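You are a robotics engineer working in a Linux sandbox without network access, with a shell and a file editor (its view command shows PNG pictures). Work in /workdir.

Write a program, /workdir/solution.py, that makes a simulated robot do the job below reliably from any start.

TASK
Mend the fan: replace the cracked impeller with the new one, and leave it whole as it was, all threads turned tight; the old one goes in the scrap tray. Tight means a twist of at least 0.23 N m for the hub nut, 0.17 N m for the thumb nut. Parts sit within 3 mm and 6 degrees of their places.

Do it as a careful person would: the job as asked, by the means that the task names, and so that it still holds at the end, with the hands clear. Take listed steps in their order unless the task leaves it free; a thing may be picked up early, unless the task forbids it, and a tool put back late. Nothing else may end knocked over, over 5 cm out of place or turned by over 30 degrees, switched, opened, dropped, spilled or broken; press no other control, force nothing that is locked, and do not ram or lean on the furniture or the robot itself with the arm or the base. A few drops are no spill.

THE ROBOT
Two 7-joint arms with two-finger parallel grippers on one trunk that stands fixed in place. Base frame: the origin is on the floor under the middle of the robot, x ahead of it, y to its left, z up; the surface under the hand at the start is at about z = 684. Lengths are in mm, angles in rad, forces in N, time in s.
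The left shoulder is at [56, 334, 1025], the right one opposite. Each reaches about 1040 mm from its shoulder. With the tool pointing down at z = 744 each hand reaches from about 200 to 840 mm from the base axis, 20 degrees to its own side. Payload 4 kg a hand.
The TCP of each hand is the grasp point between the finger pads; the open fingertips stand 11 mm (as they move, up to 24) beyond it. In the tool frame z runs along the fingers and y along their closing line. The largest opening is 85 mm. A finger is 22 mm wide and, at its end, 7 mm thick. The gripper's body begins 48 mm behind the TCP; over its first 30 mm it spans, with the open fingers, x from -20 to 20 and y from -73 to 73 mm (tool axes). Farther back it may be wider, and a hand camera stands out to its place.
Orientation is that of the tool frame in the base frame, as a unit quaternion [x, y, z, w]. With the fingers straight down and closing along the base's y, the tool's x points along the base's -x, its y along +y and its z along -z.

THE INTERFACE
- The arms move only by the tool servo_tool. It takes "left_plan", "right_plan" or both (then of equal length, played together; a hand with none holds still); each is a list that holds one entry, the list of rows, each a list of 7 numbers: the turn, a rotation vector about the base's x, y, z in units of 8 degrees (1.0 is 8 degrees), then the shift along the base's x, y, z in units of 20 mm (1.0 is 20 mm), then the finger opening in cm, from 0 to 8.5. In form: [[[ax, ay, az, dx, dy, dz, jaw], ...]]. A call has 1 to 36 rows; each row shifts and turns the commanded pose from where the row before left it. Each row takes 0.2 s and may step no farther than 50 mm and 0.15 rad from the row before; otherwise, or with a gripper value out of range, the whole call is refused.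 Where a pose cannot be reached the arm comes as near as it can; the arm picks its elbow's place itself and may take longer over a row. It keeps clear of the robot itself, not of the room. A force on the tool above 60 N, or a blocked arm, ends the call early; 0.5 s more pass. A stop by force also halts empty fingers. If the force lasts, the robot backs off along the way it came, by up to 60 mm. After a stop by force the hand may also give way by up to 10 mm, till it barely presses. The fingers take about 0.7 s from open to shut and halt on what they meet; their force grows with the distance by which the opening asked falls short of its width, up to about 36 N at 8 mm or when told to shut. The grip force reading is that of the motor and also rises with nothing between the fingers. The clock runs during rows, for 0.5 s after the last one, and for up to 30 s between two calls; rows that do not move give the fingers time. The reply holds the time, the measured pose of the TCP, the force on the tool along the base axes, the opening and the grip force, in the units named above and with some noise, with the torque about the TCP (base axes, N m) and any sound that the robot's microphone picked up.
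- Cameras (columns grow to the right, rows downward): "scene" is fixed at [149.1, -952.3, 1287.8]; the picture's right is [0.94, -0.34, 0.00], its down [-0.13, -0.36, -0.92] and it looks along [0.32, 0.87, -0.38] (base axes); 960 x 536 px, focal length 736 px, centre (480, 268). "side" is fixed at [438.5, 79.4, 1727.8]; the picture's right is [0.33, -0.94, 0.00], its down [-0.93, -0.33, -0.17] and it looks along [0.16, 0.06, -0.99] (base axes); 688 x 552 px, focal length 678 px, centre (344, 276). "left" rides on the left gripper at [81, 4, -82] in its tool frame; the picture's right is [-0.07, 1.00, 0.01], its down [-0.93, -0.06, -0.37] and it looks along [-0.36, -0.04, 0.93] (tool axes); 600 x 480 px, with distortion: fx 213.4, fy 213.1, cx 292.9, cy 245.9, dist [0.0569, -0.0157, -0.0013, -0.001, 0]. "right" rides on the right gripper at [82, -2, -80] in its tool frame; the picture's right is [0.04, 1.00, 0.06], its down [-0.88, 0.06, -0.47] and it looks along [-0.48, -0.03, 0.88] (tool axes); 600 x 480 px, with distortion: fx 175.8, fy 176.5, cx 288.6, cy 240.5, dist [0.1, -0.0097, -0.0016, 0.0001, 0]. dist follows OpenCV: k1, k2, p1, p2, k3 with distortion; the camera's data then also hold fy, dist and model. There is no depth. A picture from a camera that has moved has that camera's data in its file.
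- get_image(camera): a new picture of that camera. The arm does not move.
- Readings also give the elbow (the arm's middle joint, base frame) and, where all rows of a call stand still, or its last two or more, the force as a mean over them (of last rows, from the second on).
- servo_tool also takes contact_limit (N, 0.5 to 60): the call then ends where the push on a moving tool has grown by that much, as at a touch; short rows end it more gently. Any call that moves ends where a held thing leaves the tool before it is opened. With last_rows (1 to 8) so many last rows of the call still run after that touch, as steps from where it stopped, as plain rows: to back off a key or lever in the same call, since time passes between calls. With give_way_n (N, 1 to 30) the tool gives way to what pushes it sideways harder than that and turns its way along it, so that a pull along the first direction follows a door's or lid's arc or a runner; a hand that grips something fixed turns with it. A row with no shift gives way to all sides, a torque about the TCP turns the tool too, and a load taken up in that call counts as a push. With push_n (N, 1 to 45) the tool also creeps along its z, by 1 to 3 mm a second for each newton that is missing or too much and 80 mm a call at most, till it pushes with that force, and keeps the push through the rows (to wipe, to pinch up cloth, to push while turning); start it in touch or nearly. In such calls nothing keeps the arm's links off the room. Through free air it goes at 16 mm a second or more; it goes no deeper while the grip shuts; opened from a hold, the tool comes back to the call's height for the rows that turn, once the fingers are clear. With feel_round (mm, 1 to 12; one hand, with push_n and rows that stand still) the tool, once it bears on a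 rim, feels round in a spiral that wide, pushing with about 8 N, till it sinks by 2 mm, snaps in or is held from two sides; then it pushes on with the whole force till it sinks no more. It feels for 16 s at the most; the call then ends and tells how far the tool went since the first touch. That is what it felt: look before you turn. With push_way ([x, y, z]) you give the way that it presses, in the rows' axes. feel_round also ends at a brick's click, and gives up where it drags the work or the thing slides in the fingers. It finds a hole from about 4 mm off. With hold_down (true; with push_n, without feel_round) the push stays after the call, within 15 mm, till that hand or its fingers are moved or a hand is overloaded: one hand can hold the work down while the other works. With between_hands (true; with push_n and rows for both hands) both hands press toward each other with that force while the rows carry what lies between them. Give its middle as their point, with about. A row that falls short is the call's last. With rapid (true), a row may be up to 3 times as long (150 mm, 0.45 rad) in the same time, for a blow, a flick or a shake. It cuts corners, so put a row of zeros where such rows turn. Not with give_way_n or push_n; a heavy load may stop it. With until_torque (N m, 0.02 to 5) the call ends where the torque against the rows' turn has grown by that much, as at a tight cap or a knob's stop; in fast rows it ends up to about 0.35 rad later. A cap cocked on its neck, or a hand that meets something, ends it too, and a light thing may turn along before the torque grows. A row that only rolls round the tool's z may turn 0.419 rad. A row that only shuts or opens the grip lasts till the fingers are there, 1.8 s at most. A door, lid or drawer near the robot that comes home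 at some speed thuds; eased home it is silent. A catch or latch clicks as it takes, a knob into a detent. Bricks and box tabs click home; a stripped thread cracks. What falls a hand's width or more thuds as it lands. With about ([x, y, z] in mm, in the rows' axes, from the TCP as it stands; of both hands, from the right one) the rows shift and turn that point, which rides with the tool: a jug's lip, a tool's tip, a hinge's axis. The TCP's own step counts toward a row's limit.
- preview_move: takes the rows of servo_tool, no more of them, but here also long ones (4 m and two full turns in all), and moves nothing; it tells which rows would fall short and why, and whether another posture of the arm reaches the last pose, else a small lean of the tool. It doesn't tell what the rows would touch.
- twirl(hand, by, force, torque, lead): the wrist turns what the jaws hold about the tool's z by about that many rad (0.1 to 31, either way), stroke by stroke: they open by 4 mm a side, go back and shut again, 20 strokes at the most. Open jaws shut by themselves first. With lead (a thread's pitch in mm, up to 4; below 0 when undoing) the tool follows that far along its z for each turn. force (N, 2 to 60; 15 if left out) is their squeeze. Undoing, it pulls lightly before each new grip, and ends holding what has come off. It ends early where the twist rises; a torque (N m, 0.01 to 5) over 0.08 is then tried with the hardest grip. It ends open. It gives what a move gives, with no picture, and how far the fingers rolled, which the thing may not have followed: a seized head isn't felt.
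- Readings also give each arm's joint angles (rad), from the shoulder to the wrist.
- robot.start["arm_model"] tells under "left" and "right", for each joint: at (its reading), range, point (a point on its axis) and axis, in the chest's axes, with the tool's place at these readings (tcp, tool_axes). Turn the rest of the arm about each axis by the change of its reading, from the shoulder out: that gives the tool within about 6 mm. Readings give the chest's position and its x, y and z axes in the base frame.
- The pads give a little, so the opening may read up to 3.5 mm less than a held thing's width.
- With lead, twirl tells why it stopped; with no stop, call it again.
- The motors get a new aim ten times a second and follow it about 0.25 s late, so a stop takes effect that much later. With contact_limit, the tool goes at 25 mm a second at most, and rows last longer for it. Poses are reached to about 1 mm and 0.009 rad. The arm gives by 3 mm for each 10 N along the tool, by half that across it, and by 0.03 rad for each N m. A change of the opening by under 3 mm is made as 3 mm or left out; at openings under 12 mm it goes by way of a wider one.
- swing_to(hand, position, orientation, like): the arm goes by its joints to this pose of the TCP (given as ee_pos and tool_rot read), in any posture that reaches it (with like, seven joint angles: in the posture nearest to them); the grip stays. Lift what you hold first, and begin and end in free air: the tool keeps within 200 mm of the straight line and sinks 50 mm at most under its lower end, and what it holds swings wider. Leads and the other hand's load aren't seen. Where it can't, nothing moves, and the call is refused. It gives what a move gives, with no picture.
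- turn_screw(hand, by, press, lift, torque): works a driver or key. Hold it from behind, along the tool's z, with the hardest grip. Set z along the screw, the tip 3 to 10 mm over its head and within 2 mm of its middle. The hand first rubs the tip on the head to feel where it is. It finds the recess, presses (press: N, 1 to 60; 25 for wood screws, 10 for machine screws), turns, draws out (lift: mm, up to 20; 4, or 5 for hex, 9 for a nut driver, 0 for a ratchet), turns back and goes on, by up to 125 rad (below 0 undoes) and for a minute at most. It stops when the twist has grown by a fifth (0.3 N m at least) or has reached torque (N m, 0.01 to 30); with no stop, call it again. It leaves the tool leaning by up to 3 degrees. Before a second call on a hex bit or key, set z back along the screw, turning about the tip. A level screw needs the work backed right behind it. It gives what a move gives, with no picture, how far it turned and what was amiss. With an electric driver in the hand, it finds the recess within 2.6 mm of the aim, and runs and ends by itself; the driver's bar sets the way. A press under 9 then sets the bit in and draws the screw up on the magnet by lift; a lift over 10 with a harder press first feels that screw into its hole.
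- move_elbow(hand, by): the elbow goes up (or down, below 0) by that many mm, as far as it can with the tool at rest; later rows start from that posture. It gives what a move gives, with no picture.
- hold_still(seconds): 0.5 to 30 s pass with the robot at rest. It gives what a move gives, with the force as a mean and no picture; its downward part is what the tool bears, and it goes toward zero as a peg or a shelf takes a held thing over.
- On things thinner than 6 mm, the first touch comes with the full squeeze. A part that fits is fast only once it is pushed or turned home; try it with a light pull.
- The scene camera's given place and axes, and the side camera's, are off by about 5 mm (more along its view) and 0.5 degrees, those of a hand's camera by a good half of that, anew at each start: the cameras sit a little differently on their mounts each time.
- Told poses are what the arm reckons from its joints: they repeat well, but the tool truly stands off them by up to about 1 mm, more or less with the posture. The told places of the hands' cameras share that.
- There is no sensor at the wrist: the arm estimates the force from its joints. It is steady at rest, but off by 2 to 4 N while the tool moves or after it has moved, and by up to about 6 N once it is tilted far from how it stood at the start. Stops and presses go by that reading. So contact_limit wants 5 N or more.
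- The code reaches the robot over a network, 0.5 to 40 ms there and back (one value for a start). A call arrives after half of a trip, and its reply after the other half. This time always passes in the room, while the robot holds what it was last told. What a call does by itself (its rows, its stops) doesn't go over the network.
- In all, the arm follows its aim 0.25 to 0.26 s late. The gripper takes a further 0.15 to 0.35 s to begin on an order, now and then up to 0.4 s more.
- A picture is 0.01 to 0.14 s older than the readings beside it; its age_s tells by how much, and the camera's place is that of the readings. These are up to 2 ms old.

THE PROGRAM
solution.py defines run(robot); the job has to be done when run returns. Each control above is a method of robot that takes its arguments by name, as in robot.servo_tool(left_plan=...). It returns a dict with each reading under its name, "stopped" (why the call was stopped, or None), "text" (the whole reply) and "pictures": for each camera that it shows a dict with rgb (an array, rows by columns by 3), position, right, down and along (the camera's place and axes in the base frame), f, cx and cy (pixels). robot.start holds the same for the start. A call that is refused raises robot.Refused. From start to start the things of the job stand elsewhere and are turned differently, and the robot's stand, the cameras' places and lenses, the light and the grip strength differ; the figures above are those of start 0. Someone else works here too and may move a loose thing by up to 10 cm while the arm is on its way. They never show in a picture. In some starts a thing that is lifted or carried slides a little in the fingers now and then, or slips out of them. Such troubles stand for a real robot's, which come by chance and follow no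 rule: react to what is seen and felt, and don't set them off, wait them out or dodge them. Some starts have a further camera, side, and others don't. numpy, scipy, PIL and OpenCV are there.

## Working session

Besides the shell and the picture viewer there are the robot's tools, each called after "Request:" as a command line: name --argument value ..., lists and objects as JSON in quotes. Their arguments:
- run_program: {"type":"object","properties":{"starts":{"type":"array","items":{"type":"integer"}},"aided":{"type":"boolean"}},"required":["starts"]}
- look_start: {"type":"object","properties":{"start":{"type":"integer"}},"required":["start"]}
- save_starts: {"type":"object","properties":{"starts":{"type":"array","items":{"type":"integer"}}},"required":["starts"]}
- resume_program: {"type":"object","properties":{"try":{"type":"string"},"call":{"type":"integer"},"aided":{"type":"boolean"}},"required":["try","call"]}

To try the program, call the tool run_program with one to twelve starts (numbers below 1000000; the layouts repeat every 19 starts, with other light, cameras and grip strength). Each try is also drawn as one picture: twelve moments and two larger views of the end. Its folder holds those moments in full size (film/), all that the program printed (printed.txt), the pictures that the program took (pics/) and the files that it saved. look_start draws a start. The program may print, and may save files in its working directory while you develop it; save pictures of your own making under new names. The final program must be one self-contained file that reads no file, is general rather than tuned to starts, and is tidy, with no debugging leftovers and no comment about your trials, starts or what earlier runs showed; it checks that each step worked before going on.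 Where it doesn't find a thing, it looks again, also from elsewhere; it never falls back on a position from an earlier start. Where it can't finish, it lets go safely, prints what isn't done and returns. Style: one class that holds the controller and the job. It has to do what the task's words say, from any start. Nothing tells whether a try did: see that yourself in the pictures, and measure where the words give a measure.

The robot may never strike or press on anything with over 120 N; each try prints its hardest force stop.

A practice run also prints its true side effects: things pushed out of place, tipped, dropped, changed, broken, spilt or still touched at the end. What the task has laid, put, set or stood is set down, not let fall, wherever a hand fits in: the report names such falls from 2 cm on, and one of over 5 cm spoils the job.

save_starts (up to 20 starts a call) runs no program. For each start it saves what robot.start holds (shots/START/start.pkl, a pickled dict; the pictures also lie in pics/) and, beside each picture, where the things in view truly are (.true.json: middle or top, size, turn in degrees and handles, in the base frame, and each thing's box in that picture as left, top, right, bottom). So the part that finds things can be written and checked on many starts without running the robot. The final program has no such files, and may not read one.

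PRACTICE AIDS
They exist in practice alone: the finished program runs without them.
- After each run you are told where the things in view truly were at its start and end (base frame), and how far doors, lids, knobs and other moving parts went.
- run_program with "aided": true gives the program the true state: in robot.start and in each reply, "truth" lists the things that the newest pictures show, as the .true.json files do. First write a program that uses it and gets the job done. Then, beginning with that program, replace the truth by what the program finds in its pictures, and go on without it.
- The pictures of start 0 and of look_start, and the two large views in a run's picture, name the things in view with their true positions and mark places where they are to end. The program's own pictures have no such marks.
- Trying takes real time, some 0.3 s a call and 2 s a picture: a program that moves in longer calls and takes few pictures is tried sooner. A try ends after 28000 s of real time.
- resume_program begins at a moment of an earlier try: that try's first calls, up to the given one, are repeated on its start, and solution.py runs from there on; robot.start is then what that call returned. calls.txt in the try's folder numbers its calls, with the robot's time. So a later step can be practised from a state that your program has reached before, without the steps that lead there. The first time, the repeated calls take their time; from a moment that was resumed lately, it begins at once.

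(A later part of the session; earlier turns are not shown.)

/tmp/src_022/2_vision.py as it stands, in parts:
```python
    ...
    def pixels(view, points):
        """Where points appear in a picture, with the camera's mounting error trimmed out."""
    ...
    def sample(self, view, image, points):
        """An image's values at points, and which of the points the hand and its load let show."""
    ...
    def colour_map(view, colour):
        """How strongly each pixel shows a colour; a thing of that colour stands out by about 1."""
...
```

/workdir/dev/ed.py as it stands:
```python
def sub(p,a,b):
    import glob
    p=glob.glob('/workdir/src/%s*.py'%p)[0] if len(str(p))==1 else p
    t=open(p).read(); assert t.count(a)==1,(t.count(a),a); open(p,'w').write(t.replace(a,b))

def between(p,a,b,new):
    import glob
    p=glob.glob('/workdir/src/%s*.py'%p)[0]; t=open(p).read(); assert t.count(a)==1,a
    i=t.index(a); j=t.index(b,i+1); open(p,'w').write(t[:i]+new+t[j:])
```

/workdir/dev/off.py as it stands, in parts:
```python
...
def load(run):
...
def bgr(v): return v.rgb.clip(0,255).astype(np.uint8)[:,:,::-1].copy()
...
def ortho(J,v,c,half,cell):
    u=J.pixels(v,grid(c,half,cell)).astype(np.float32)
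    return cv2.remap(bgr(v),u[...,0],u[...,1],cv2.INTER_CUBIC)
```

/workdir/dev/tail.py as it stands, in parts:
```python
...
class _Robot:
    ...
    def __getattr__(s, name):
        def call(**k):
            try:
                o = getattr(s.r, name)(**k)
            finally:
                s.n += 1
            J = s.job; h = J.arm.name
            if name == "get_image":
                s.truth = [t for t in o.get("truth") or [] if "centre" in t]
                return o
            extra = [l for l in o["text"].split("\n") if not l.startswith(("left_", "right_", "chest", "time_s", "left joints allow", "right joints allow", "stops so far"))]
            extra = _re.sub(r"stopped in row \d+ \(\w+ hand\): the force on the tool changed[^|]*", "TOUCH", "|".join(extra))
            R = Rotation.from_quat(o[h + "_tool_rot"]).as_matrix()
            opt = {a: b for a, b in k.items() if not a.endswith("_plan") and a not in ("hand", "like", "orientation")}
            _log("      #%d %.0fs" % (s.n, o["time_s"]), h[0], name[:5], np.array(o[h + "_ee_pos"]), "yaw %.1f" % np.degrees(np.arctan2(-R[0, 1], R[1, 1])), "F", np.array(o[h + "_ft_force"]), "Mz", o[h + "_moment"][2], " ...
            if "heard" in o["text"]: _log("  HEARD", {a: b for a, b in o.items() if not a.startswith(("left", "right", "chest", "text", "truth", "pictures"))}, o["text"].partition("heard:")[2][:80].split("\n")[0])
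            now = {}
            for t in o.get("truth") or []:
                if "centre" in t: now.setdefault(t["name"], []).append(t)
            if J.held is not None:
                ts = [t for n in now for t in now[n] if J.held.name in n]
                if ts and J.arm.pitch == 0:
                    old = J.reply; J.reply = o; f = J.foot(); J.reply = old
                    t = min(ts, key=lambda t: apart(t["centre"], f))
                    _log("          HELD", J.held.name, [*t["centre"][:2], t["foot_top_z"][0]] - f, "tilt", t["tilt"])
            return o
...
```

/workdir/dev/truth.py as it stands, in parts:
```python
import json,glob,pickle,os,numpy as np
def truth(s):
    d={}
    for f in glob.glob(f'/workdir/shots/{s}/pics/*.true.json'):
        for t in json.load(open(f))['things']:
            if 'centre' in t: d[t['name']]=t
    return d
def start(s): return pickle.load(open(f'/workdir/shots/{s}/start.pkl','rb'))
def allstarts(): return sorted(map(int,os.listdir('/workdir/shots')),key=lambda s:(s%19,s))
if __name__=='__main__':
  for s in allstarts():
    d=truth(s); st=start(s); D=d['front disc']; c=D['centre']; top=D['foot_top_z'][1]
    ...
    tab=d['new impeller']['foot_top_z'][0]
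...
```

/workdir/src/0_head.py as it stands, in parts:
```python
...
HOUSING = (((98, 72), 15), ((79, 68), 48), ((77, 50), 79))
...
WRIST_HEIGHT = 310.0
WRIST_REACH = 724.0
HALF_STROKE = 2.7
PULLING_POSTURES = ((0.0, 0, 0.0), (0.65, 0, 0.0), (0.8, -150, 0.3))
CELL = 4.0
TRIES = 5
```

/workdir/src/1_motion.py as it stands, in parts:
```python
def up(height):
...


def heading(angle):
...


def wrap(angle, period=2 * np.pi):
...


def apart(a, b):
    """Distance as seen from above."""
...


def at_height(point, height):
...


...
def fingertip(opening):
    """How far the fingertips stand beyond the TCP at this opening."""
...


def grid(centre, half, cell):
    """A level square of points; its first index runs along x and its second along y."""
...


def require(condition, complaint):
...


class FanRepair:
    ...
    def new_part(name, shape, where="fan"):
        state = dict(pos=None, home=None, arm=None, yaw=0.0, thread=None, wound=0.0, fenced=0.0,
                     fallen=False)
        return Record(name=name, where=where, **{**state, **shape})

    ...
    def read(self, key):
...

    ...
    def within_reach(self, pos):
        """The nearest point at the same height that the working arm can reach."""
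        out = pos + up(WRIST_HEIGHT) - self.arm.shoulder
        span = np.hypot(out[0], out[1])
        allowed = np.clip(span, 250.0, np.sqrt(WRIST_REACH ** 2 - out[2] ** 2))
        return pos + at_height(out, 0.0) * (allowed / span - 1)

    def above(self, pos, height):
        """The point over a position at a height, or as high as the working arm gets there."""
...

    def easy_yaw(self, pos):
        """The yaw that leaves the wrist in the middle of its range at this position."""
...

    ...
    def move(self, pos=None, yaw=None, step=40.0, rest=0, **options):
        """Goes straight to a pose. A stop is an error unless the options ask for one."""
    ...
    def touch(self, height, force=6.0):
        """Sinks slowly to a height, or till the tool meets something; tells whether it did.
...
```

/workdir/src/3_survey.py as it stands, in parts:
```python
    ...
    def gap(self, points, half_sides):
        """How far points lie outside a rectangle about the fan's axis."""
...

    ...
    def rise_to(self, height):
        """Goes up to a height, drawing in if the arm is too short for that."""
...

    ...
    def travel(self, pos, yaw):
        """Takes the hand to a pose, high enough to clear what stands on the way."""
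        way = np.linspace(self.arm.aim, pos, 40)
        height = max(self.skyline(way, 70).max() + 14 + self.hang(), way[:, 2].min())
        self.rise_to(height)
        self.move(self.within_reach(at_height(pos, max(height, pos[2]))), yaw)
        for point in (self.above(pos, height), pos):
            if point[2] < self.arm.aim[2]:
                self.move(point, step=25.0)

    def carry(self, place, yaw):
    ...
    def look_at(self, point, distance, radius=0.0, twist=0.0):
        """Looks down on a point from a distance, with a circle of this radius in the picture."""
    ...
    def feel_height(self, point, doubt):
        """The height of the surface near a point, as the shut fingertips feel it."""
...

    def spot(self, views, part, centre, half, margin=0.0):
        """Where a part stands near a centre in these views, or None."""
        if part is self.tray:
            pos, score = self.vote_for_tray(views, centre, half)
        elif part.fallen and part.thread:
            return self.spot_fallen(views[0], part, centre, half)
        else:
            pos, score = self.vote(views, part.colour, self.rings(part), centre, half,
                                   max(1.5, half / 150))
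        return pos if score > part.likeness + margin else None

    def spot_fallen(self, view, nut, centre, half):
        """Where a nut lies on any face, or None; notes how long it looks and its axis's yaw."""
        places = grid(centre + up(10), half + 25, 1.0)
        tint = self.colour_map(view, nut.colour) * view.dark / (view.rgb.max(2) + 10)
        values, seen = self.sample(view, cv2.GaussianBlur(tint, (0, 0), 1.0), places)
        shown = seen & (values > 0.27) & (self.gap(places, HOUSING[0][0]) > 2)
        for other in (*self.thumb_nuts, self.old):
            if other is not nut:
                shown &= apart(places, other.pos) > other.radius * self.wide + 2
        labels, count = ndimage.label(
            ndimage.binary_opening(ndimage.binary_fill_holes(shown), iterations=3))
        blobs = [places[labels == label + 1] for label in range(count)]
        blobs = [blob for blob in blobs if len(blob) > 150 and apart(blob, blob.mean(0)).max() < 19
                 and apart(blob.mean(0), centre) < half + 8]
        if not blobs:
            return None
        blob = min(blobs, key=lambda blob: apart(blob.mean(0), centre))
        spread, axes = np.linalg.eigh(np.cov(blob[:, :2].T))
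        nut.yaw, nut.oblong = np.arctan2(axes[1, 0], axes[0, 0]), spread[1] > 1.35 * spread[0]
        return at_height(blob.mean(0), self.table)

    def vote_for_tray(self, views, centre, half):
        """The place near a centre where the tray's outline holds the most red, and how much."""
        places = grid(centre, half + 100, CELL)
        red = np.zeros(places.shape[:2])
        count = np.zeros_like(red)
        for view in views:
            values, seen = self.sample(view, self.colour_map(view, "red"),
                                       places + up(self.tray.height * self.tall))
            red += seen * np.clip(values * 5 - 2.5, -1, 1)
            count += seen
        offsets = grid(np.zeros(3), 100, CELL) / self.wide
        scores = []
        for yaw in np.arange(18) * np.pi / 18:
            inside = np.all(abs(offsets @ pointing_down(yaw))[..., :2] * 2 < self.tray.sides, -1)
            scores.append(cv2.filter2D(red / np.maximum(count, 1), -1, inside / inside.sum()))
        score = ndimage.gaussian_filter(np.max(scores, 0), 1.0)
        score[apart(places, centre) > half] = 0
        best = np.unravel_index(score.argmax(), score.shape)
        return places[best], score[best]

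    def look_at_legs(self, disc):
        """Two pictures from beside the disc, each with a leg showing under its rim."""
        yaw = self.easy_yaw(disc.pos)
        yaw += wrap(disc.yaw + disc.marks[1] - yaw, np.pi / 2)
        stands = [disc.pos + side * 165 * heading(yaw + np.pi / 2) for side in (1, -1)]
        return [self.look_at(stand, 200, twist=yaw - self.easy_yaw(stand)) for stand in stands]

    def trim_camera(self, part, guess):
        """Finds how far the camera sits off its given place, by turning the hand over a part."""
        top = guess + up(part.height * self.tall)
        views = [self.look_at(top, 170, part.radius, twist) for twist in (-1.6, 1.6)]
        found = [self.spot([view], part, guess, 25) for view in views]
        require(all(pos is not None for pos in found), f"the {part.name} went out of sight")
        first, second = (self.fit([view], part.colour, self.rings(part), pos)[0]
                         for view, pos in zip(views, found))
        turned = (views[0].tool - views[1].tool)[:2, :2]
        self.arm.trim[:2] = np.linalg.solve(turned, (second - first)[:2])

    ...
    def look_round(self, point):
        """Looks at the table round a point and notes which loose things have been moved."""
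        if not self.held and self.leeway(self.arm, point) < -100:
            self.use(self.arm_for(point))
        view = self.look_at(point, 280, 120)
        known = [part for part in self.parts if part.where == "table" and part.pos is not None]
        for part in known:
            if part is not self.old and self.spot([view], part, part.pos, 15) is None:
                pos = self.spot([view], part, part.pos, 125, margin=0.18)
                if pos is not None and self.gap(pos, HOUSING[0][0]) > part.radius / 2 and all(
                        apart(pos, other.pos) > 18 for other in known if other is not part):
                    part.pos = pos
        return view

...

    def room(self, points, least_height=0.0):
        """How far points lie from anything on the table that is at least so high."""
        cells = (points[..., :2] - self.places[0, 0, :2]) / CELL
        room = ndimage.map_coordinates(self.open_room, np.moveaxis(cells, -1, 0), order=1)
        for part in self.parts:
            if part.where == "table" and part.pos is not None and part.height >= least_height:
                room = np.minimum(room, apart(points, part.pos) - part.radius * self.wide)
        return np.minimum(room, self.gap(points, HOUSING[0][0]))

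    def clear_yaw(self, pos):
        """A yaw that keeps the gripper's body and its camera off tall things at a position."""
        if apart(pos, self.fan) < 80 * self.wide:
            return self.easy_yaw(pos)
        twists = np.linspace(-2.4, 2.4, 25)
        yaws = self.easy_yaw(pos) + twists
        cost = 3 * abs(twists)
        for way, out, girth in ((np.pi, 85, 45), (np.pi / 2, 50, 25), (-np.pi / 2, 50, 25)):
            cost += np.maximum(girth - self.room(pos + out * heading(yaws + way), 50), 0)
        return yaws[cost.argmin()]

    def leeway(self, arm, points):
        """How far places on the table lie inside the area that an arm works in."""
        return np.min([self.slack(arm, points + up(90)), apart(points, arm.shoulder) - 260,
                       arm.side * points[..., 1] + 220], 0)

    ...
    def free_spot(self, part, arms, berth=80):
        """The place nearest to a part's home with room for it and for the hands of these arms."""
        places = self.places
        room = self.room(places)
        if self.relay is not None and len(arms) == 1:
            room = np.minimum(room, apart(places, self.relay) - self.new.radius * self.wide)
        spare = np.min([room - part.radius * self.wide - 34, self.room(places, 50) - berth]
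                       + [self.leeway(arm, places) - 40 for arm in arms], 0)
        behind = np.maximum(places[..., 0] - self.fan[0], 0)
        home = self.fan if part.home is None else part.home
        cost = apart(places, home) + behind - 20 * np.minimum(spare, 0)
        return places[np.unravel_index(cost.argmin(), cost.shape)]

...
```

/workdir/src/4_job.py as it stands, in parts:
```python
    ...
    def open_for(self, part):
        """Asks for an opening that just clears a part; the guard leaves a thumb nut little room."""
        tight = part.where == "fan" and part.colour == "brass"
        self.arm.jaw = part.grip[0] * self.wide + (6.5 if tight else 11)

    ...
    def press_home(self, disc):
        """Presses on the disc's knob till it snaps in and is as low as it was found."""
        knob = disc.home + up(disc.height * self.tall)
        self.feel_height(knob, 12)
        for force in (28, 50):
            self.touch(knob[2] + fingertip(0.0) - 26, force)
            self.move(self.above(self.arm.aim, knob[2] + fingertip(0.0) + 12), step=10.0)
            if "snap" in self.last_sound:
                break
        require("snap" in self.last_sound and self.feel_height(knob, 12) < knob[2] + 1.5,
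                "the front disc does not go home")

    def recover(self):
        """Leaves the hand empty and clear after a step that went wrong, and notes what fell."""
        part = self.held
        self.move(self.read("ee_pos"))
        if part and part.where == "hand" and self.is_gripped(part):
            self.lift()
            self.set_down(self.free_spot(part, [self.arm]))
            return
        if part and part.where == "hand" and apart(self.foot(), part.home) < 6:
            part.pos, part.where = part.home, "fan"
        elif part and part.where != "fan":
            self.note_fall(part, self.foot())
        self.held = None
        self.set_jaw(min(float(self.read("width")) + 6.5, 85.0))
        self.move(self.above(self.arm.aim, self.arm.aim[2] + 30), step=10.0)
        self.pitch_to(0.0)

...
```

```bash
cd /workdir; n=$(grep -n "> insert" runs/026_start110/log.txt | tail -1 | cut -d: -f1); sed -n "$((n-8)),$((n+75))p" runs/026_start110/log.txt | sed 's/  */ /g; s/servo //; s/j7 [-0-9.]*//; s/.contact_limit.: //' | cut -c1-130
```

```text
 CMP front disc [424.3 -47.4 653.8] err [ 0.3 0.6 -0.2] yaw -107.4 -107.0 tilt 0
 #535 1020s l [424.1 -47. 788.8] yaw 133.9 F [ 1.9 1.8 -0.5] Mz -0.02 w 38.5 0.1  
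 #536 1021s l [423.9 -47.5 758.1] yaw 133.7 F [2.3 1.4 0.7] Mz 0.03 w 38.5 0.0  
 #537 1022s l [424.2 -47.3 758.6] yaw 133.7 F [2.3 1.5 0.7] Mz 0.04 w 38.5 0.2  
 #538 1024s l [424.3 -47.7 739.4] yaw 133.7 F [2.2 1.5 0.8] Mz 0.07 w 38.5 0.0  {6.0} 
 #539 1026s l [424.3 -47.7 739.7] yaw 133.7 F [2. 2. 2.5] Mz 0.05 w 26.8 40.5  
 #540 1027s l [425. -47.5 751.5] yaw 133.7 F [ 1.6 1.3 -2.3] Mz -0.18 w 26.8 41.0  {12} 
 HELD front disc [ 0.1 -0.6 0.4] tilt 0
> insert [2.705,704.676] #540
 #541 1028s l [424.3 -47. 755.3] yaw 133.7 F [ 1.5 1. -1.7] Mz -0.12 w 26.8 41.2  
 HELD front disc [-0.2 -0.1 0.6] tilt 0
 #542 1029s l [424.5 -47.1 755.1] yaw 154.8 F [ 1.3 1.9 -0.2] Mz -0.2 w 26.8 40.4  
 HELD front disc [ 0.7 1. -5.2] tilt 3
 #543 1031s l [589.4 110.5 849.5] yaw 154.6 F [ 1. 1.2 -1.7] Mz -0.05 w 26.8 41.1  
 HELD front disc [ 0.8 1.4 -5.6] tilt 3
 #544 1032s l [589.3 110.4 849.6] yaw 154.6 F [ 0.9 1.2 -1.7] Mz -0.05 w 26.8 40.8  
 HELD front disc [ 0.9 1.5 -4.7] tilt 3
 #545 1037s l [589.6 110.2 801.6] yaw 154.6 F [ 0.3 1.6 -0.2] Mz 0.04 w 26.8 40.6  {6.0} 
 HELD front disc [ 0.6 1.7 -4.7] tilt 3
 #546 1038s l [589.6 110.3 801.6] yaw 154.6 F [ 0.3 1.6 -0.2] Mz 0.04 w 26.8 40.5  
 HELD front disc [ 0.6 1.6 -4.7] tilt 3
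 #547 1039s l [589.1 109.3 801.6] yaw 155.0 F [ 0.5 1.5 -0.6] Mz 0.04 w 26.8 41.2  
 HELD front disc [ 1.1 2.6 -5.7] tilt 4
 #548 1040s l [589.1 109.4 801.1] yaw 155.0 F [ 0.3 1.5 -0.8] Mz 0.01 w 26.8 40.9  
 HELD front disc [ 1.1 1.5 -5.2] tilt 3
 #549 1041s l [590.7 110.2 801. ] yaw 155.0 F [ 0. 1.4 -0.9] Mz -0.06 w 26.8 40.5  
 HELD front disc [ 0.5 1.7 -5.1] tilt 3
 #550 1042s l [590. 109. 801.5] yaw 155.0 F [ 0.1 1.8 -0.9] Mz -0.09 w 26.8 41.2  
 HELD front disc [ 1.2 1.9 -4.6] tilt 3
 #551 1043s l [589.8 109.7 800. ] yaw 155.0 F [ 0.3 1.1 -0.8] Mz -0.07 w 26.8 40.9  {6.0} TOUCH
 HELD front disc [ 0.4 2.2 -4.1] tilt 3
 #552 1044s l [590.7 109.7 799.4] yaw 155.0 F [-0.2 0.6 0.4] Mz -0.04 w 26.8 41.2  {6.0} TOUCH
 HELD front disc [-0.5 2.2 -3.5] tilt 3
 #553 1045s l [589.4 109.2 799.4] yaw 155.0 F [ 0.3 1.1 -0.5] Mz -0.02 w 26.8 41.4  
 HELD front disc [-0.2 1.7 -3.5] tilt 3
> jiggle [[589.7 109.7 802.4],0] #553
 #554 1052s l [590.1 109.3 799.2] yaw 154.6 F [-0.1 1. 4.4] Mz -0.07 w 26.8 40.4  
 HELD front disc [ 0.1 1.6 -3.3] tilt 3
 #555 1053s l [590.3 109.8 799.1] yaw 154.7 F [0.3 1.3 1.6] Mz 0.01 w 26.8 40.7  {6.0} TOUCH
 HELD front disc [-0.1 2.1 -3.2] tilt 3
 #556 1055s l [590.4 109.9 799.2] yaw 154.7 F [0.7 1.3 1.5] Mz -0.04 w 26.8 41.3  {6.0} TOUCH
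 HELD front disc [-0.2 2. -3.3] tilt 3
 #557 1056s l [590.2 109.7 799.4] yaw 155.2 F [0.2 1.1 0.8] Mz -0.07 w 26.8 40.6  
 HELD front disc [-0. 2.2 -3.5] tilt 3
> jiggle [[589.7 109.7 802.4],1] #557
 #558 1062s l [588.9 110.4 798.5] yaw 155.3 F [2. 0.8 2.5] Mz -0.01 w 26.8 40.1  
 HELD front disc [ 0.3 1.5 -2.6] tilt 2
 #559 1064s l [588.8 110.4 798.5] yaw 155.3 F [0.7 0.5 0.9] Mz -0.11 w 26.8 40.5  {6.0} TOUCH
 HELD front disc [-0.6 1.5 -2.6] tilt 3
 #560 1065s l [588.9 110.2 798.7] yaw 155.2 F [0.4 0.8 0.3] Mz -0.09 w 26.8 40.9  {6.0} TOUCH
 HELD front disc [-0.7 1.7 -2.8] tilt 3
 #561 1066s l [588.7 109.9 799. ] yaw 155.2 F [ 0.4 0.6 -0.6] Mz -0.08 w 26.8 40.7  
 HELD front disc [-0.5 2. -3.1] tilt 3
> jiggle [[589.7 109.7 802.4],2] #561
 #562 1072s l [589. 108.9 797.5] yaw 154.9 F [-0.6 2.3 1.8] Mz -0.06 w 26.8 40.8  
 HELD front disc [ 0.2 1. -1.6] tilt 2
 #563 1074s l [588.9 108.7 797.5] yaw 154.9 F [0.1 1.7 1.2] Mz -0.06 w 26.8 39.9  {6.0} TOUCH
 HELD front disc [ 0.3 1.2 -1.6] tilt 2
 #564 1075s l [589.2 108.9 797.5] yaw 154.8 F [0.2 1.2 1.1] Mz -0.1 w 26.8 41.4  {6.0} TOUCH
 HELD front disc [-0. 1. -1.6] tilt 2
 #565 1076s l [589.3 108.7 797.7] yaw 155.0 F [-0.2 1.6 0.6] Mz -0.14 w 26.8 40.6  
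 HELD front disc [-0.1 1.2 -1.8] tilt 2
> jiggle [[589.7 109.7 802.4],3] #565
 #566 1082s l [592. 110.6 796.6] yaw 155.3 F [ 0.8 -0.4 1.6] Mz 0.15 w 26.8 41.3  
 HELD front disc [0.2 0.3 0.3] tilt 1
 #567 1084s l [591.1 111.3 796.6] yaw 155.2 F [-0.7 1.1 2.3] Mz -0.1 w 26.8 41.1  {6.0} TOUCH
 HELD front disc [0.1 0.6 0.3] tilt 1
 #568 1085s l [591.3 111. 796.6] yaw 155.3 F [-0.1 0.9 2.1] Mz -0.12 w 26.8 40.9  {6.0} TOUCH
 HELD front disc [-0.1 -0.1 0.3] tilt 1
 #569 1086s l [591.3 110.9 796.5] yaw 154.8 F [0.4 0.6 0.8] Mz -0.07 w 26.8 40.6  
 HELD front disc [-0.1 0. 0.4] tilt 0
> jiggle [[589.7 109.7 802.4],4] #569
 #570 1092s l [587.7 108.9 795.3] yaw 154.7 F [1.8 2. 2.1] Mz -0.15 w 26.8 41.4  
 HELD front disc [0.5 0. 0.6] tilt 0
 #571 1094s l [587.7 109. 795.5] yaw 154.7 F [1.6 1.3 0.1] Mz -0.06 w 26.8 40.6  {6.0} TOUCH
 HELD front disc [ 0.5 -0.1 1.4] tilt 0
 #572 1095s l [588.1 109.7 795.9] yaw 155.0 F [3.3 1.4 0.1] Mz -0.04 w 26.8 41.1  {6.0} TOUCH
 HELD front disc [0.1 0.2 1. ] tilt 0
 #573 1096s l [587.8 109.9 796.1] yaw 155.0 F [3.6 1.2 0.1] Mz -0.12 w 26.8 40.5  
 HELD front disc [0.4 0. 0.8] tilt 0
> jiggle [[589.7 109.7 802.4],5] #573
 #574 1103s l [589.5 108.7 793.9] yaw 154.2 F [-1.6 0.3 -0.1] Mz -0.53 w 26.8 40.4  
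 HELD front disc [-0.3 0.2 1. ] tilt 0
 #575 1104s l [590.4 109.7 793.4] yaw 154.9 F [ 0.7 2.2 -0.8] Mz -0.07 w 26.8 40.9  {6.0} TOUCH
```

```bash
cd /workdir; cat > /tmp/e.py <<'EOF'
exec(open('/workdir/dev/ed.py').read())
sub(1,'''        """The nearest point at the same height that the working arm can reach."""
        out = pos''','''        """The nearest point at the same height that the working arm can reach."""
        pos = np.maximum(pos, [TRUNK_CLEARANCE, -np.inf, -np.inf])
        out = pos''')
sub(1,"np.clip(span, 250.0, np.sqrt","np.clip(span, WRIST_FOLD, np.sqrt")
sub(0,"WRIST_REACH = 724.0\n","WRIST_REACH = 724.0\nWRIST_FOLD = 265.0\nTRUNK_CLEARANCE = 220.0\n")
sub(3,'''        self.rise_to(height)
        self.move(self.within_reach(at_height(pos, max(height, pos[2]))), yaw)
''','''        self.rise_to(height)
        spans = apart(way, self.arm.shoulder)
        if spans.min() < WRIST_FOLD - 15:
            self.move(self.within_reach(at_height(way[spans.argmin()], self.arm.aim[2])))
        self.move(self.within_reach(at_height(pos, max(height, pos[2]))), yaw)
''')
sub(3,"apart(points, arm.shoulder) - 260,\n                       arm.side","apart(points, arm.shoulder) - WRIST_FOLD,\n                       arm.side")
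between(3,'''    def look_at_legs''','''    def trim_camera''','''    def look_at_legs(self, disc):
        """Pictures from round the disc, each with a leg showing under its rim."""
        views = []
        for way in disc.yaw + disc.marks[1] + np.arange(4) * np.pi / 2:
            stand = disc.pos + 165 * heading(way)
            if stand[0] > TRUNK_CLEARANCE + 50:
                twist = wrap(way + np.pi / 2 - self.easy_yaw(stand), np.pi)
                views.append(self.look_at(stand, 200, twist=twist))
        return views

''')
between(4,'''        self.feel_height(knob, 12)
        for force in (28, 50):''','''    def recover''','''        for force in (0, 28, 50):
            if force:
                self.touch(knob[2] + fingertip(0.0) - 26, force)
                self.move(self.above(self.arm.aim, knob[2] + fingertip(0.0) + 16), step=10.0)
            proud = self.feel_height(knob, 16) - knob[2]
            disc.pos = disc.home + up(proud)
            require(proud < 8, "the legs of the front disc missed their holes")
            if force and proud < 1.5 and "snap" in self.last_sound:
                return
        raise RuntimeError("the front disc does not go home")

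''')
EOF
python3 /tmp/e.py; grep -h -A9 "> press_home" runs/026_*/log.txt | grep "feel_height" | head -30
```

```text
> feel_height [[630.1 -53.3 815. ],12]  #629
< feel_height 816.437
> feel_height [[520.7 -95.6 766.3],12]  #645
< feel_height 767.637
> feel_height [[601.6  -0.5 735.3],12]  #603
< feel_height 736.337
> feel_height [[589.5 109.7 776.9],12]  #579
< feel_height 778.137
> feel_height [[614.8  35.7 808.5],12]  #555
< feel_height 809.737
> feel_height [[638.9   3.5 954.2],12]  #615
< feel_height 955.337
> feel_height [[629.4 -53.  815.2],12]  #624
< feel_height 816.437
> feel_height [[537.1  29.9 962.9],12]  #621
< feel_height 964.437
> feel_height [[ 459.8 -130.2  775. ],12]  #566
> feel_height [[536.7  29.6 962.6],12]  #607
< feel_height 964.137
```

```bash
cd /workdir; cat mont.py; cat > /tmp/v.py <<'EOF'
exec(open('/workdir/dev/off.py').read())
tiles=[]
for run in ("026_start108","026_start61","016_start38","019_start49"):
    J,V=load(run)
    for name in ("hub nut","thumb nut"):
        c=[]
        for n,v in V.items():
            for t in v.d['truth']:
                if name in t['name'] and t['foot_top_z'][0]<J.table+8:
                    p=np.array(t['centre'],float); u=J.pixels(v,p)
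                    if 30<u[0]<570 and 30<u[1]<330: c.append((np.linalg.norm(p-v.eye)-(100 if t['tilt']>20 else 0),n,t))
        c.sort(key=lambda x:x[0])
        for d,n,t in c[:2]:
            v=V[n]; u=J.pixels(v,np.array(t['centre'],float)).astype(int)
            im=cv2.resize(bgr(v)[u[1]-28:u[1]+28,u[0]-28:u[0]+28],(280,280),interpolation=cv2.INTER_CUBIC)
            cv2.putText(im,f"{run[:3]} {n} t{t['tilt']}",(3,15),0,.5,(255,255,255)); tiles.append(im)
        if c: print(run,c[0][2])
while len(tiles)%4: tiles.append(tiles[0]*0)
cv2.imwrite('/workdir/v/nuts.png',np.vstack([np.hstack(tiles[i:i+4]) for i in range(0,len(tiles),4)]))
EOF
python3 /tmp/v.py
```

```text
import sys,cv2,numpy as np
def mont(files,out,cols=3,scale=1.0,crop=None,labels=None):
    ims=[]
    for i,f in enumerate(files):
        im=cv2.imread(f) if isinstance(f,str) else f.copy()
        if crop: im=im[crop[1]:crop[3],crop[0]:crop[2]]
        im=cv2.resize(im,None,fx=scale,fy=scale,interpolation=cv2.INTER_CUBIC if scale>1 else cv2.INTER_AREA)
        cv2.putText(im,str(labels[i]) if labels else (f[-40:] if isinstance(f,str) else str(i)),(3,14),0,0.45,(0,255,255),1)
        ims.append(im)
    h=max(i.shape[0] for i in ims);w=max(i.shape[1] for i in ims)
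    rows=(len(ims)+cols-1)//cols
    M=np.zeros((rows*h,cols*w,3),np.uint8)
    for k,i in enumerate(ims):
        M[k//cols*h:k//cols*h+i.shape[0],k%cols*w:k%cols*w+i.shape[1]]=i
    cv2.imwrite(out,M)
if __name__=='__main__':
    mont(sys.argv[4:],sys.argv[1],int(sys.argv[2]),float(sys.argv[3]))
026_start108 {'name': 'hub nut', 'centre': [460.0, -143.0, 627.0], 'size': [23.0, 23.0, 14.0], 'yaw': 172.0, 'tilt': 0, 'foot_top_z': [620.0, 634.0]}
026_start108 {'name': 'thumb nut', 'centre': [447.0, -88.0, 626.0], 'size': [21.0, 21.0, 13.0], 'yaw': 162.0, 'tilt': 0, 'foot_top_z': [620.0, 632.0]}
026_start61 {'name': 'hub nut', 'centre': [397.0, 35.0, 812.0], 'size': [25.0, 25.0, 18.0], 'yaw': 115.0, 'tilt': 0, 'foot_top_z': [803.0, 821.0]}
026_start61 {'name': 'thumb nut', 'centre': [553.0, -188.0, 812.0], 'size': [23.0, 23.0, 17.0], 'yaw': 118.0, 'tilt': 0, 'foot_top_z': [803.0, 820.0]}
016_start38 {'name': 'hub nut', 'centre': [507.0, 202.0, 695.0], 'size': [22.0, 22.0, 14.0], 'yaw': -125.0, 'tilt': 123, 'foot_top_z': [679.0, 711.0]}
016_start38 {'name': 'thumb nut', 'centre': [488.0, 208.0, 690.0], 'size': [20.0, 20.0, 13.0], 'yaw': 119.0, 'tilt': 0, 'foot_top_z': [684.0, 697.0]}
019_start49 {'name': 'thumb nut', 'centre': [499.0, 266.0, 815.0], 'size': [22.0, 22.0, 16.0], 'yaw': 77.0, 'tilt': 53, 'foot_top_z': [801.0, 829.0]}
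```

View /workdir/v/nuts.png

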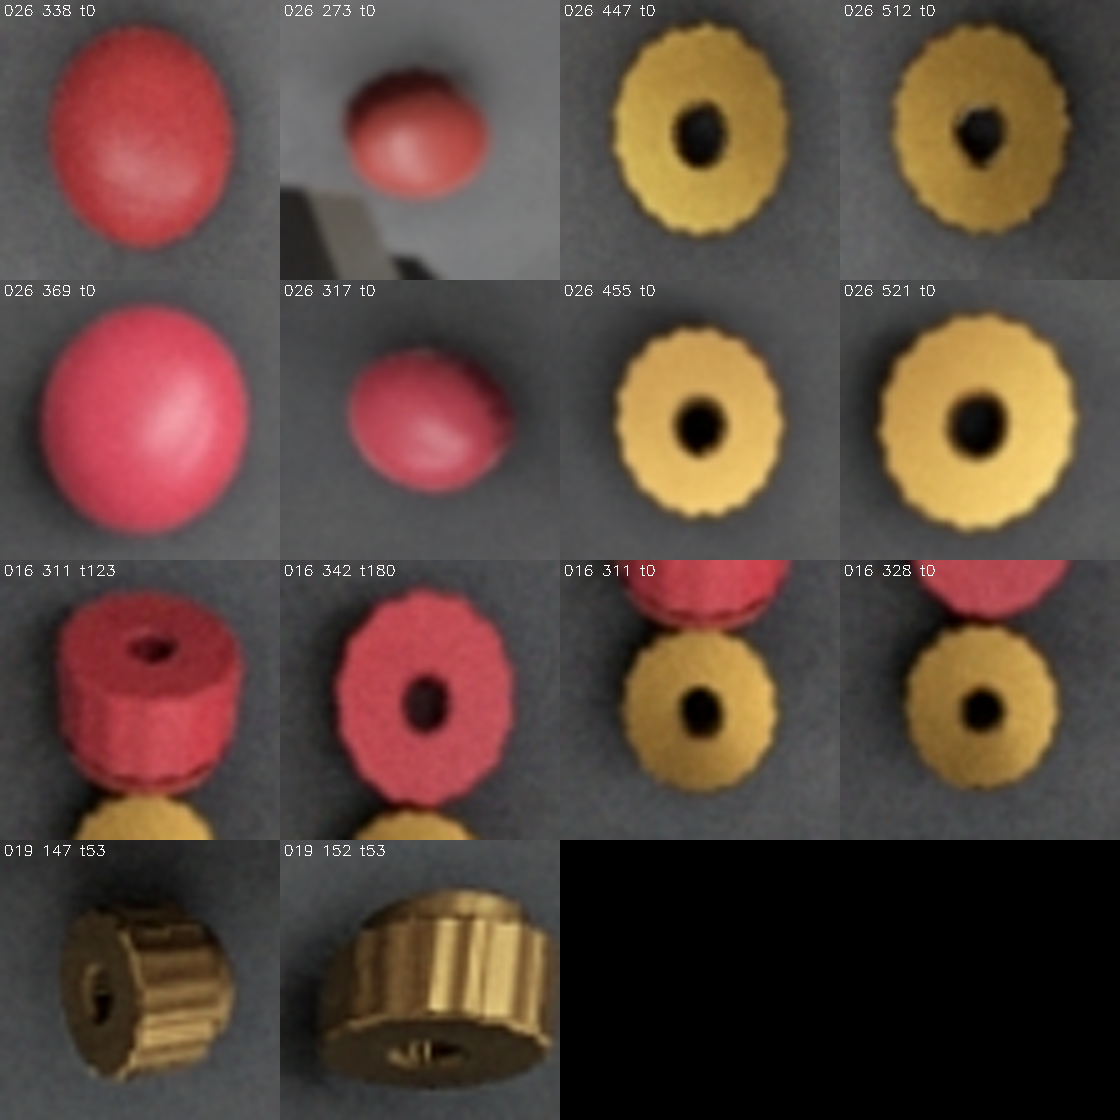

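```bash
cd /workdir; cat > /tmp/e.py <<'EOF'
exec(open('/workdir/dev/ed.py').read())
between(3,'''    def spot_fallen''','''    def vote_for_tray''','''    def spot_fallen(self, view, nut, centre, half):
        """Where a nut lies on any face, or None; notes what its shape and its bore tell of that."""
        places = grid(centre + up(12), half + 25, 1.0)
        tint = self.colour_map(view, nut.colour) * view.dark / (view.rgb.max(2) + 10)
        values, seen = self.sample(view, cv2.GaussianBlur(tint, (0, 0), 0.7), places)
        shown = seen & (values > 0.27) & (self.room(places, ignore=nut, mapped=False) > 2)
        labels, count = ndimage.label(
            ndimage.binary_opening(ndimage.binary_fill_holes(shown), iterations=3))
        blobs = [labels == label + 1 for label in range(count)]
        blobs = [blob for blob in blobs if blob.sum() > 150
                 and np.ptp(places[blob], axis=0).max() < 36
                 and apart(places[blob].mean(0), centre) < half + 8]
        if not blobs:
            return None
        blob = min(blobs, key=lambda blob: apart(places[blob].mean(0), centre))
        middle, core = places[blob].mean(0), places[ndimage.binary_erosion(blob, iterations=2)]
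        light = self.sample(view, view.rgb.max(2), core)[0]
        bore = core[light < 0.45 * np.median(light)] - middle
        spread, axes = np.linalg.eigh(np.cov(places[blob][:, :2].T))
        axis, nut.tilted = axes[:, 0], spread[1] > 1.4 * spread[0]
        nut.shows_bore = len(bore) > 3
        if nut.shows_bore and not nut.tilted:
            axis = bore.mean(0)
            nut.tilted = np.linalg.norm(axis) > 2.5
        nut.yaw = np.arctan2(axis[1], axis[0])
        return at_height(middle, self.table)

''')
between(3,'''    def room(''','''    def clear_yaw''','''    def room(self, points, least_height=0.0, ignore=None, mapped=True):
        """How far points lie from the fan, from parts at least so high and from mapped things."""
        room = self.gap(points, HOUSING[0][0])
        for part in self.loose_parts():
            if part is not ignore and part.height >= least_height:
                room = np.minimum(room, apart(points, part.pos) - part.radius * self.wide)
        if mapped:
            cells = np.moveaxis(points[..., :2] - self.places[0, 0, :2], -1, 0) / CELL
            room = np.minimum(room, ndimage.map_coordinates(self.open_room, cells, order=1))
        return room

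''')
sub(3,'''        known = [part for part in self.parts if part.where == "table" and part.pos is not None]
''','''        known = self.loose_parts()
''')
sub(3,'''    def spot(self, views''','''    def loose_parts(self):
        return [part for part in self.parts if part.where == "table" and part.pos is not None]

    def spot(self, views''')
sub(3,'''        room = self.room(places)
        if self.relay''','''        room = self.room(places, ignore=part)
        if self.relay''')
sub(0,'''                     fallen=False)''','''                     fallen=False, tilted=False, shows_bore=False)''')
EOF
python3 /tmp/e.py; cat > /tmp/v.py <<'EOF'
exec(open('/workdir/dev/off.py').read())
import collections
for run in sys.argv[1:]:
    J,V=load(run); res=collections.Counter()
    for n,v in V.items():
        T=v.d['truth']
        if v.d['table'] is None: continue
        J.fan=np.array([5000.,0,0])
        for name,nut in (("hub nut",J.hub_nut),("thumb nut",J.thumb_nuts[0])):
            for t in T:
                if name in t['name'] and t['centre'][2]<J.table+16:
                    p=np.array(t['centre'],float); off=apart(p,v.eye)
                    if off>120 or not J.sample(v,v.rgb[...,0],p+heading(np.arange(8.))*16)[1].all(): continue
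                    for q in J.parts: q.where='fan'
                    for o in T:
                        for nm,q in (("thumb nut",J.thumb_nuts[1]),("tray",J.tray),("cracked",J.old)):
                            if nm in o['name'] and o is not t and o['centre'][2]<J.table+25: q.where='table'; q.pos=np.array(o['centre'],float)
                    r=J.spot_fallen(v,nut,at_height(p,J.table)+[3,3,0],25)
                    near=off<12
                    key=(name,t['tilt'],'near' if near else 'far',None if r is None else ((bool(nut.tilted),nut.shows_bore) if near else 'ok'), None if r is None else int(apart(r,p)/2)*2)
                    res[key]+=1
                    if t['tilt'] and near: print(run,n,key,np.degrees(nut.yaw).round(),t['yaw'])
    print(run,dict(res))
EOF
python3 /tmp/v.py 016_start38 019_start49 026_start{108,61,54,63,78,94,97,101,105,110,113}
```

```text
016_start38 311 ('hub nut', 123, 'near', (True, False), 0) 158.0 -125.0
016_start38 328 ('hub nut', 180, 'near', (False, True), 0) -145.0 -131.0
016_start38 342 ('hub nut', 180, 'near', (False, True), 0) -143.0 -131.0
016_start38 {('thumb nut', 0, 'far', 'ok', 0): 7, ('thumb nut', 0, 'far', 'ok', 2): 1, ('hub nut', 0, 'near', (False, False), 0): 1, ('hub nut', 123, 'far', 'ok', 0): 1, ('hub nut', 123, 'far', 'ok', 2): 1, ('hub nut', 123, 'near', (True, False), 0): 1, ('hub nut', 180, 'near', (False, True), 0): 2}
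019_start49 {('thumb nut', 53, 'far', 'ok', 0): 2}
026_start108 {('thumb nut', 0, 'far', 'ok', 0): 5, ('thumb nut', 0, 'far', 'ok', 2): 3, ('hub nut', 0, 'far', 'ok', 0): 2, ('thumb nut', 0, 'far', None, None): 2, ('hub nut', 0, 'near', (False, False), 0): 1, ('thumb nut', 0, 'near', (False, True), 0): 2}
026_start61 {('thumb nut', 0, 'far', 'ok', 0): 4, ('hub nut', 0, 'far', 'ok', 0): 3, ('hub nut', 0, 'far', 'ok', 2): 1, ('thumb nut', 0, 'far', 'ok', 2): 1, ('hub nut', 0, 'near', (False, False), 0): 1, ('thumb nut', 0, 'near', (False, True), 0): 3}
026_start54 {('thumb nut', 0, 'far', 'ok', 0): 5, ('thumb nut', 0, 'far', None, None): 3, ('hub nut', 0, 'far', 'ok', 2): 1, ('hub nut', 0, 'far', 'ok', 0): 1, ('hub nut', 0, 'near', (False, False), 0): 1, ('thumb nut', 0, 'far', 'ok', 2): 1, ('thumb nut', 0, 'near', (False, True), 0): 2}
026_start63 {('thumb nut', 0, 'far', 'ok', 0): 4, ('hub nut', 0, 'far', 'ok', 2): 2, ('thumb nut', 0, 'far', 'ok', 2): 2, ('hub nut', 0, 'far', 'ok', 0): 1, ('hub nut', 0, 'near', (False, False), 0): 2, ('thumb nut', 0, 'near', (False, True), 0): 4}
026_start78 {('thumb nut', 0, 'far', 'ok', 0): 5, ('hub nut', 0, 'far', 'ok', 0): 2, ('thumb nut', 0, 'far', 'ok', 2): 3, ('hub nut', 0, 'far', 'ok', 2): 1, ('hub nut', 0, 'near', (False, False), 0): 1, ('thumb nut', 0, 'far', 'ok', 4): 1, ('thumb nut', 0, 'near', (False, True), 0): 2}
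026_start94 {('thumb nut', 0, 'far', 'ok', 0): 5, ('hub nut', 0, 'far', 'ok', 0): 2, ('thumb nut', 0, 'near', (False, True), 0): 2}
026_start97 {('thumb nut', 0, 'far', 'ok', 0): 8, ('hub nut', 0, 'far', 'ok', 0): 3, ('hub nut', 0, 'near', (False, False), 0): 1, ('thumb nut', 0, 'near', (False, True), 0): 2}
026_start101 {('thumb nut', 0, 'far', 'ok', 4): 1, ('thumb nut', 0, 'far', 'ok', 0): 7, ('hub nut', 0, 'far', 'ok', 0): 1, ('hub nut', 0, 'far', 'ok', 2): 1, ('hub nut', 0, 'near', (False, False), 0): 2, ('thumb nut', 0, 'near', (False, True), 0): 4}
026_start105 {('thumb nut', 0, 'far', 'ok', 0): 4, ('thumb nut', 0, 'far', 'ok', 2): 5, ('hub nut', 0, 'near', (False, False), 0): 2, ('thumb nut', 0, 'near', (False, True), 0): 4}
026_start110 {('thumb nut', 0, 'far', 'ok', 0): 3, ('hub nut', 0, 'far', 'ok', 2): 1, ('thumb nut', 0, 'far', 'ok', 2): 4, ('hub nut', 0, 'far', 'ok', 0): 2, ('hub nut', 0, 'near', (False, False), 0): 2, ('thumb nut', 0, 'near', (False, True), 0): 4}
026_start113 {('thumb nut', 0, 'far', 'ok', 0): 6, ('hub nut', 0, 'near', (False, False), 0): 2, ('thumb nut', 0, 'near', (False, True), 0): 4}Traceback (most recent call last):
  File "/tmp/e.py", line 52, in <module>
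    sub(0,'''                     fallen=False)''','''                     fallen=False, tilted=False, shows_bore=False)''')
    ~~~^^^^^^^^^^^^^^^^^^^^^^^^^^^^^^^^^^^^^^^^^^^^^^^^^^^^^^^^^^^^^^^^^^^^^^^^^^^^^^^^^^^^^^^^^^^^^^^^^^^^^^^^^^^^^^^^^^^^^
  File "<string>", line 4, in sub
AssertionError: (0, '                     fallen=False)')
```

```bash
cd /workdir; grep -n "fallen=False" src/*; grep -n "loose_parts\|ignore" src/*; cat > /tmp/e.py <<'EOF'
exec(open('/workdir/dev/ed.py').read())
sub(1,'''                     fallen=False)''','''                     fallen=False, tilted=False, shows_bore=False)''')
EOF
python3 /tmp/e.py; cp /tmp/v.py dev/t_fallen.py; cat > /tmp/v2.py <<'EOF'
exec(open('/workdir/dev/off.py').read())
tiles=[]
for run in sys.argv[1:]:
    J,V=load(run)
    for n,v in V.items():
        T=v.d['truth']
        if v.d['table'] is None: continue
        J.fan=np.array([5000.,0,0]); nut=J.thumb_nuts[0]
        for t in T:
            if 'thumb' in t['name'] and t['centre'][2]<J.table+16:
                p=np.array(t['centre'],float); off=apart(p,v.eye)
                if off>120 or not J.sample(v,v.rgb[...,0],p+heading(np.arange(8.))*16)[1].all(): continue
                r=J.spot_fallen(v,nut,at_height(p,J.table)+[3,3,0],25)
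                if r is None:
                    tint = J.colour_map(v, nut.colour) * v.dark / (v.rgb.max(2) + 10)
                    a=ortho(J,v,p,50,.4); b=J.sample(v,tint,grid(p,50,.4))[0]
                    tiles.append(np.vstack([a,cv2.cvtColor((b*400).clip(0,255).astype(np.uint8),cv2.COLOR_GRAY2BGR)])); print(run,n,off)
cv2.imwrite('/workdir/v/nuts2.png',np.hstack(tiles))
EOF
python3 /tmp/v2.py 026_start108 026_start54
```

```text
src/1_motion.py:74:                     fallen=False)
src/3_survey.py:206:    def loose_parts(self):
src/3_survey.py:225:        shown = seen & (values > 0.27) & (self.room(places, ignore=nut, mapped=False) > 2)
src/3_survey.py:315:        known = self.loose_parts()
src/3_survey.py:342:    def room(self, points, least_height=0.0, ignore=None, mapped=True):
src/3_survey.py:345:        for part in self.loose_parts():
src/3_survey.py:346:            if part is not ignore and part.height >= least_height:
src/3_survey.py:378:        room = self.room(places, ignore=part)
026_start108 263 70.97393887899983
026_start108 335 67.34166615105393
026_start54 188 69.08726365980925
026_start54 269 93.280490993562
026_start54 300 68.94323752189186
```

View /workdir/v/nuts2.png

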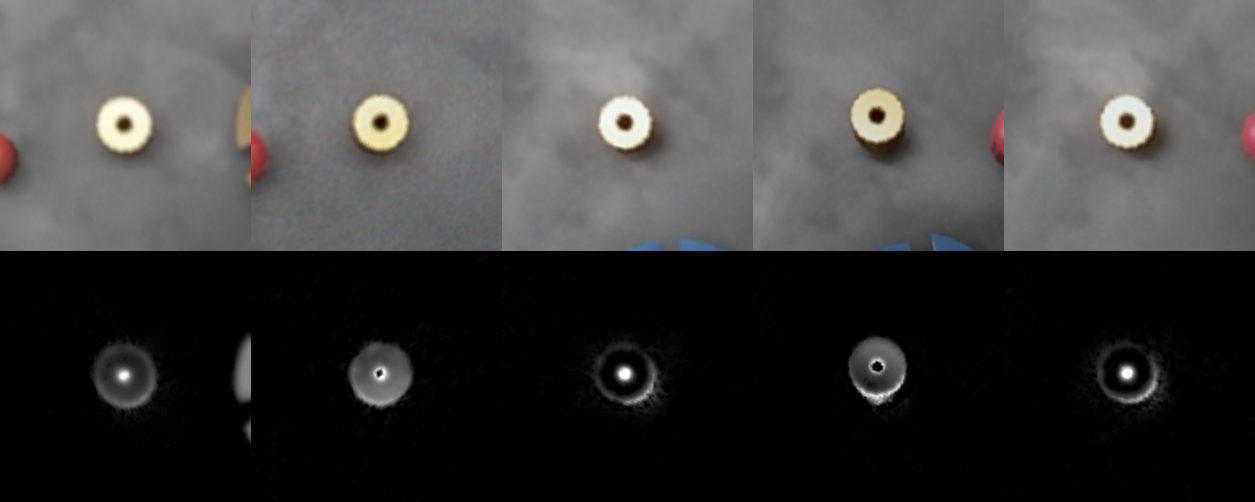

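```bash
cd /workdir; cat > /tmp/v3.py <<'EOF'
exec(open('/workdir/dev/off.py').read())
from multiprocessing import Pool
def one(run):
    J,V=load(run); out=[]
    for n,v in V.items():
        T=v.d['truth']
        if v.d['table'] is None: continue
        for t in T:
            if 'thumb' in t['name'] and t['tilt']==0:
                p=np.array([*t['centre'][:2],t['foot_top_z'][1]],float)
                if any('disc' in o['name'] and apart(o['centre'],p)<90 for o in T): continue
                ring=p+heading(np.arange(12.)*.52)*6.5
                d=(v.eye-p); d=d[:2]/d[2]
                if np.linalg.norm(d)>.8 or not J.sample(v,v.rgb[...,0],ring)[1].all(): continue
                c=np.array([np.median(J.sample(v,v.rgb[...,k],ring)[0]) for k in range(3)])
                out.append((np.ptp(c)/c.max(),c.max(),np.ptp(c)/v.dark,*d))
    out=np.array(out)
    if len(out)==0: return run
    near=out[np.hypot(out[:,3],out[:,4])<.12]; b=out[out[:,1]>170]
    w=b[b[:,0].argmin()] if len(b) else None
    return "%s vertical: sat %.2f strength %.2f | worst %s"%(run,near[:,0].min() if len(near) else -1,near[:,2].min() if len(near) else -1,w)
runs=[os.path.basename(r) for r in sorted(glob.glob('/workdir/runs/02[126]_*')+glob.glob('/workdir/runs/016_*'))]
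with Pool(4) as P:
    for s in P.map(one,runs): print(s)
EOF
python3 /tmp/v3.py
```

```text
016_start26 vertical: sat 0.69 strength 1.21 | worst None
016_start29 vertical: sat 0.80 strength 1.51 | worst [  0.75 184.84   1.89   0.02   0.33]
016_start32 vertical: sat 0.79 strength 1.49 | worst [  0.26 253.81   1.02   0.33   0.32]
016_start38 vertical: sat 0.65 strength 1.38 | worst [  0.45 250.91   1.9    0.14   0.6 ]
016_start39 vertical: sat 0.63 strength 1.46 | worst [  0.51 232.93   1.39   0.     0.51]
016_start41 vertical: sat 0.55 strength 0.77 | worst [  0.22 219.34   0.49   0.51   0.26]
016_start42 vertical: sat 0.55 strength 1.35 | worst [  0.52 201.99   1.52  -0.03   0.39]
016_start47 vertical: sat 0.61 strength 1.11 | worst [  0.35 230.41   1.31   0.29   0.47]
016_start49 vertical: sat 0.52 strength 1.02 | worst [  0.19 260.78   0.61   0.3    0.61]
016_start50 vertical: sat 0.63 strength 1.00 | worst [  0.35 236.12   0.98   0.25   0.01]
016_start53 vertical: sat 0.57 strength 1.09 | worst [  0.14 254.55   0.46   0.15   0.48]
016_start54 vertical: sat 0.55 strength 0.95 | worst [  0.02 234.58   0.06   0.19   0.51]
021_start26 vertical: sat 0.68 strength 1.22 | worst [  0.59 176.02   1.71   0.04   0.22]
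021_start29 vertical: sat 0.76 strength 1.53 | worst [  0.73 186.09   2.21   0.     0.49]
021_start38 vertical: sat 0.61 strength 1.37 | worst [  0.56 249.51   2.05   0.11   0.64]
021_start42 vertical: sat 0.55 strength 1.35 | worst [  0.53 196.4    1.52  -0.03   0.39]
021_start47 vertical: sat 0.63 strength 1.09 | worst [  0.37 216.96   1.37   0.28   0.46]
021_start49 vertical: sat 0.52 strength 1.01 | worst [  0.35 239.85   1.17   0.2    0.28]
021_start54 vertical: sat 0.55 strength 0.93 | worst [  0.04 238.07   0.12   0.28   0.65]
021_start61 vertical: sat 0.60 strength 1.43 | worst [  0.51 256.53   1.63   0.02   0.36]
021_start63 vertical: sat 0.65 strength 0.94 | worst None
021_start66 vertical: sat 0.73 strength 1.33 | worst [  0.43 245.6    1.59   0.58   0.23]
021_start70 vertical: sat 0.69 strength 1.23 | worst [  0.67 186.89   1.55   0.03   0.34]
021_start74 vertical: sat 0.66 strength 1.16 | worst [  0.6  253.14   1.59   0.08   0.32]
022_start42 vertical: sat 0.39 strength 0.60 | worst [  0.46 181.51   0.85  -0.    -0.  ]
022_start54 vertical: sat 0.55 strength 0.98 | worst [  0.05 212.71   0.16   0.27   0.64]
022_start61 vertical: sat 0.55 strength 1.14 | worst [  0.14 262.34   0.44   0.4    0.  ]
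022_start63 vertical: sat 0.65 strength 0.95 | worst None
022_start77 vertical: sat 0.58 strength 1.19 | worst [  0.12 229.77   0.39   0.4    0.41]
022_start78 vertical: sat 0.68 strength 1.21 | worst [  0.06 216.9    0.13   0.29   0.13]
022_start79 vertical: sat 0.75 strength 1.40 | worst [  0.72 218.98   1.83   0.37  -0.5 ]
022_start81 vertical: sat 0.69 strength 1.16 | worst [  0.05 204.91   0.13   0.35   0.52]
022_start84 vertical: sat 0.66 strength 0.94 | worst [  0.36 224.66   0.99   0.46   0.44]
022_start88 vertical: sat 0.53 strength 0.74 | worst [  0.39 218.22   0.9    0.78   0.01]
022_start90 vertical: sat 0.56 strength 1.48 | worst [  0.54 225.92   2.06   0.54  -0.12]
022_start94 vertical: sat 0.65 strength 1.03 | worst [  0.5  237.3    1.57   0.65  -0.18]
026_start101 vertical: sat 0.71 strength 1.39 | worst [  0.21 247.78   0.7    0.51   0.45]
026_start105 vertical: sat 0.60 strength 0.80 | worst [  0.58 185.01   1.1    0.01   0.21]
026_start108 vertical: sat 0.63 strength 0.89 | worst [  0.1  249.28   0.27   0.22   0.15]
026_start110 vertical: sat 0.55 strength 0.89 | worst [  0.21 225.5    0.6    0.45   0.16]
026_start113 vertical: sat 0.61 strength 1.11 | worst [  0.51 237.64   2.28   0.34  -0.08]
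026_start42
026_start54 vertical: sat 0.52 strength 0.95 | worst [  0.02 229.75   0.07   0.46   0.51]
026_start61 vertical: sat 0.54 strength 1.17 | worst [  0.46 251.61   1.33   0.49  -0.19]
026_start63 vertical: sat 0.60 strength 0.95 | worst [  0.04 215.05   0.12   0.34   0.45]
026_start78 vertical: sat 0.57 strength 1.28 | worst [  0.19 237.21   0.54   0.2    0.26]
026_start94 vertical: sat 0.65 strength 1.07 | worst [  0.45 234.55   1.42   0.61  -0.18]
026_start97 vertical: sat 0.63 strength 1.63 | worst [  0.18 259.15   0.63   0.49   0.5 ]
```

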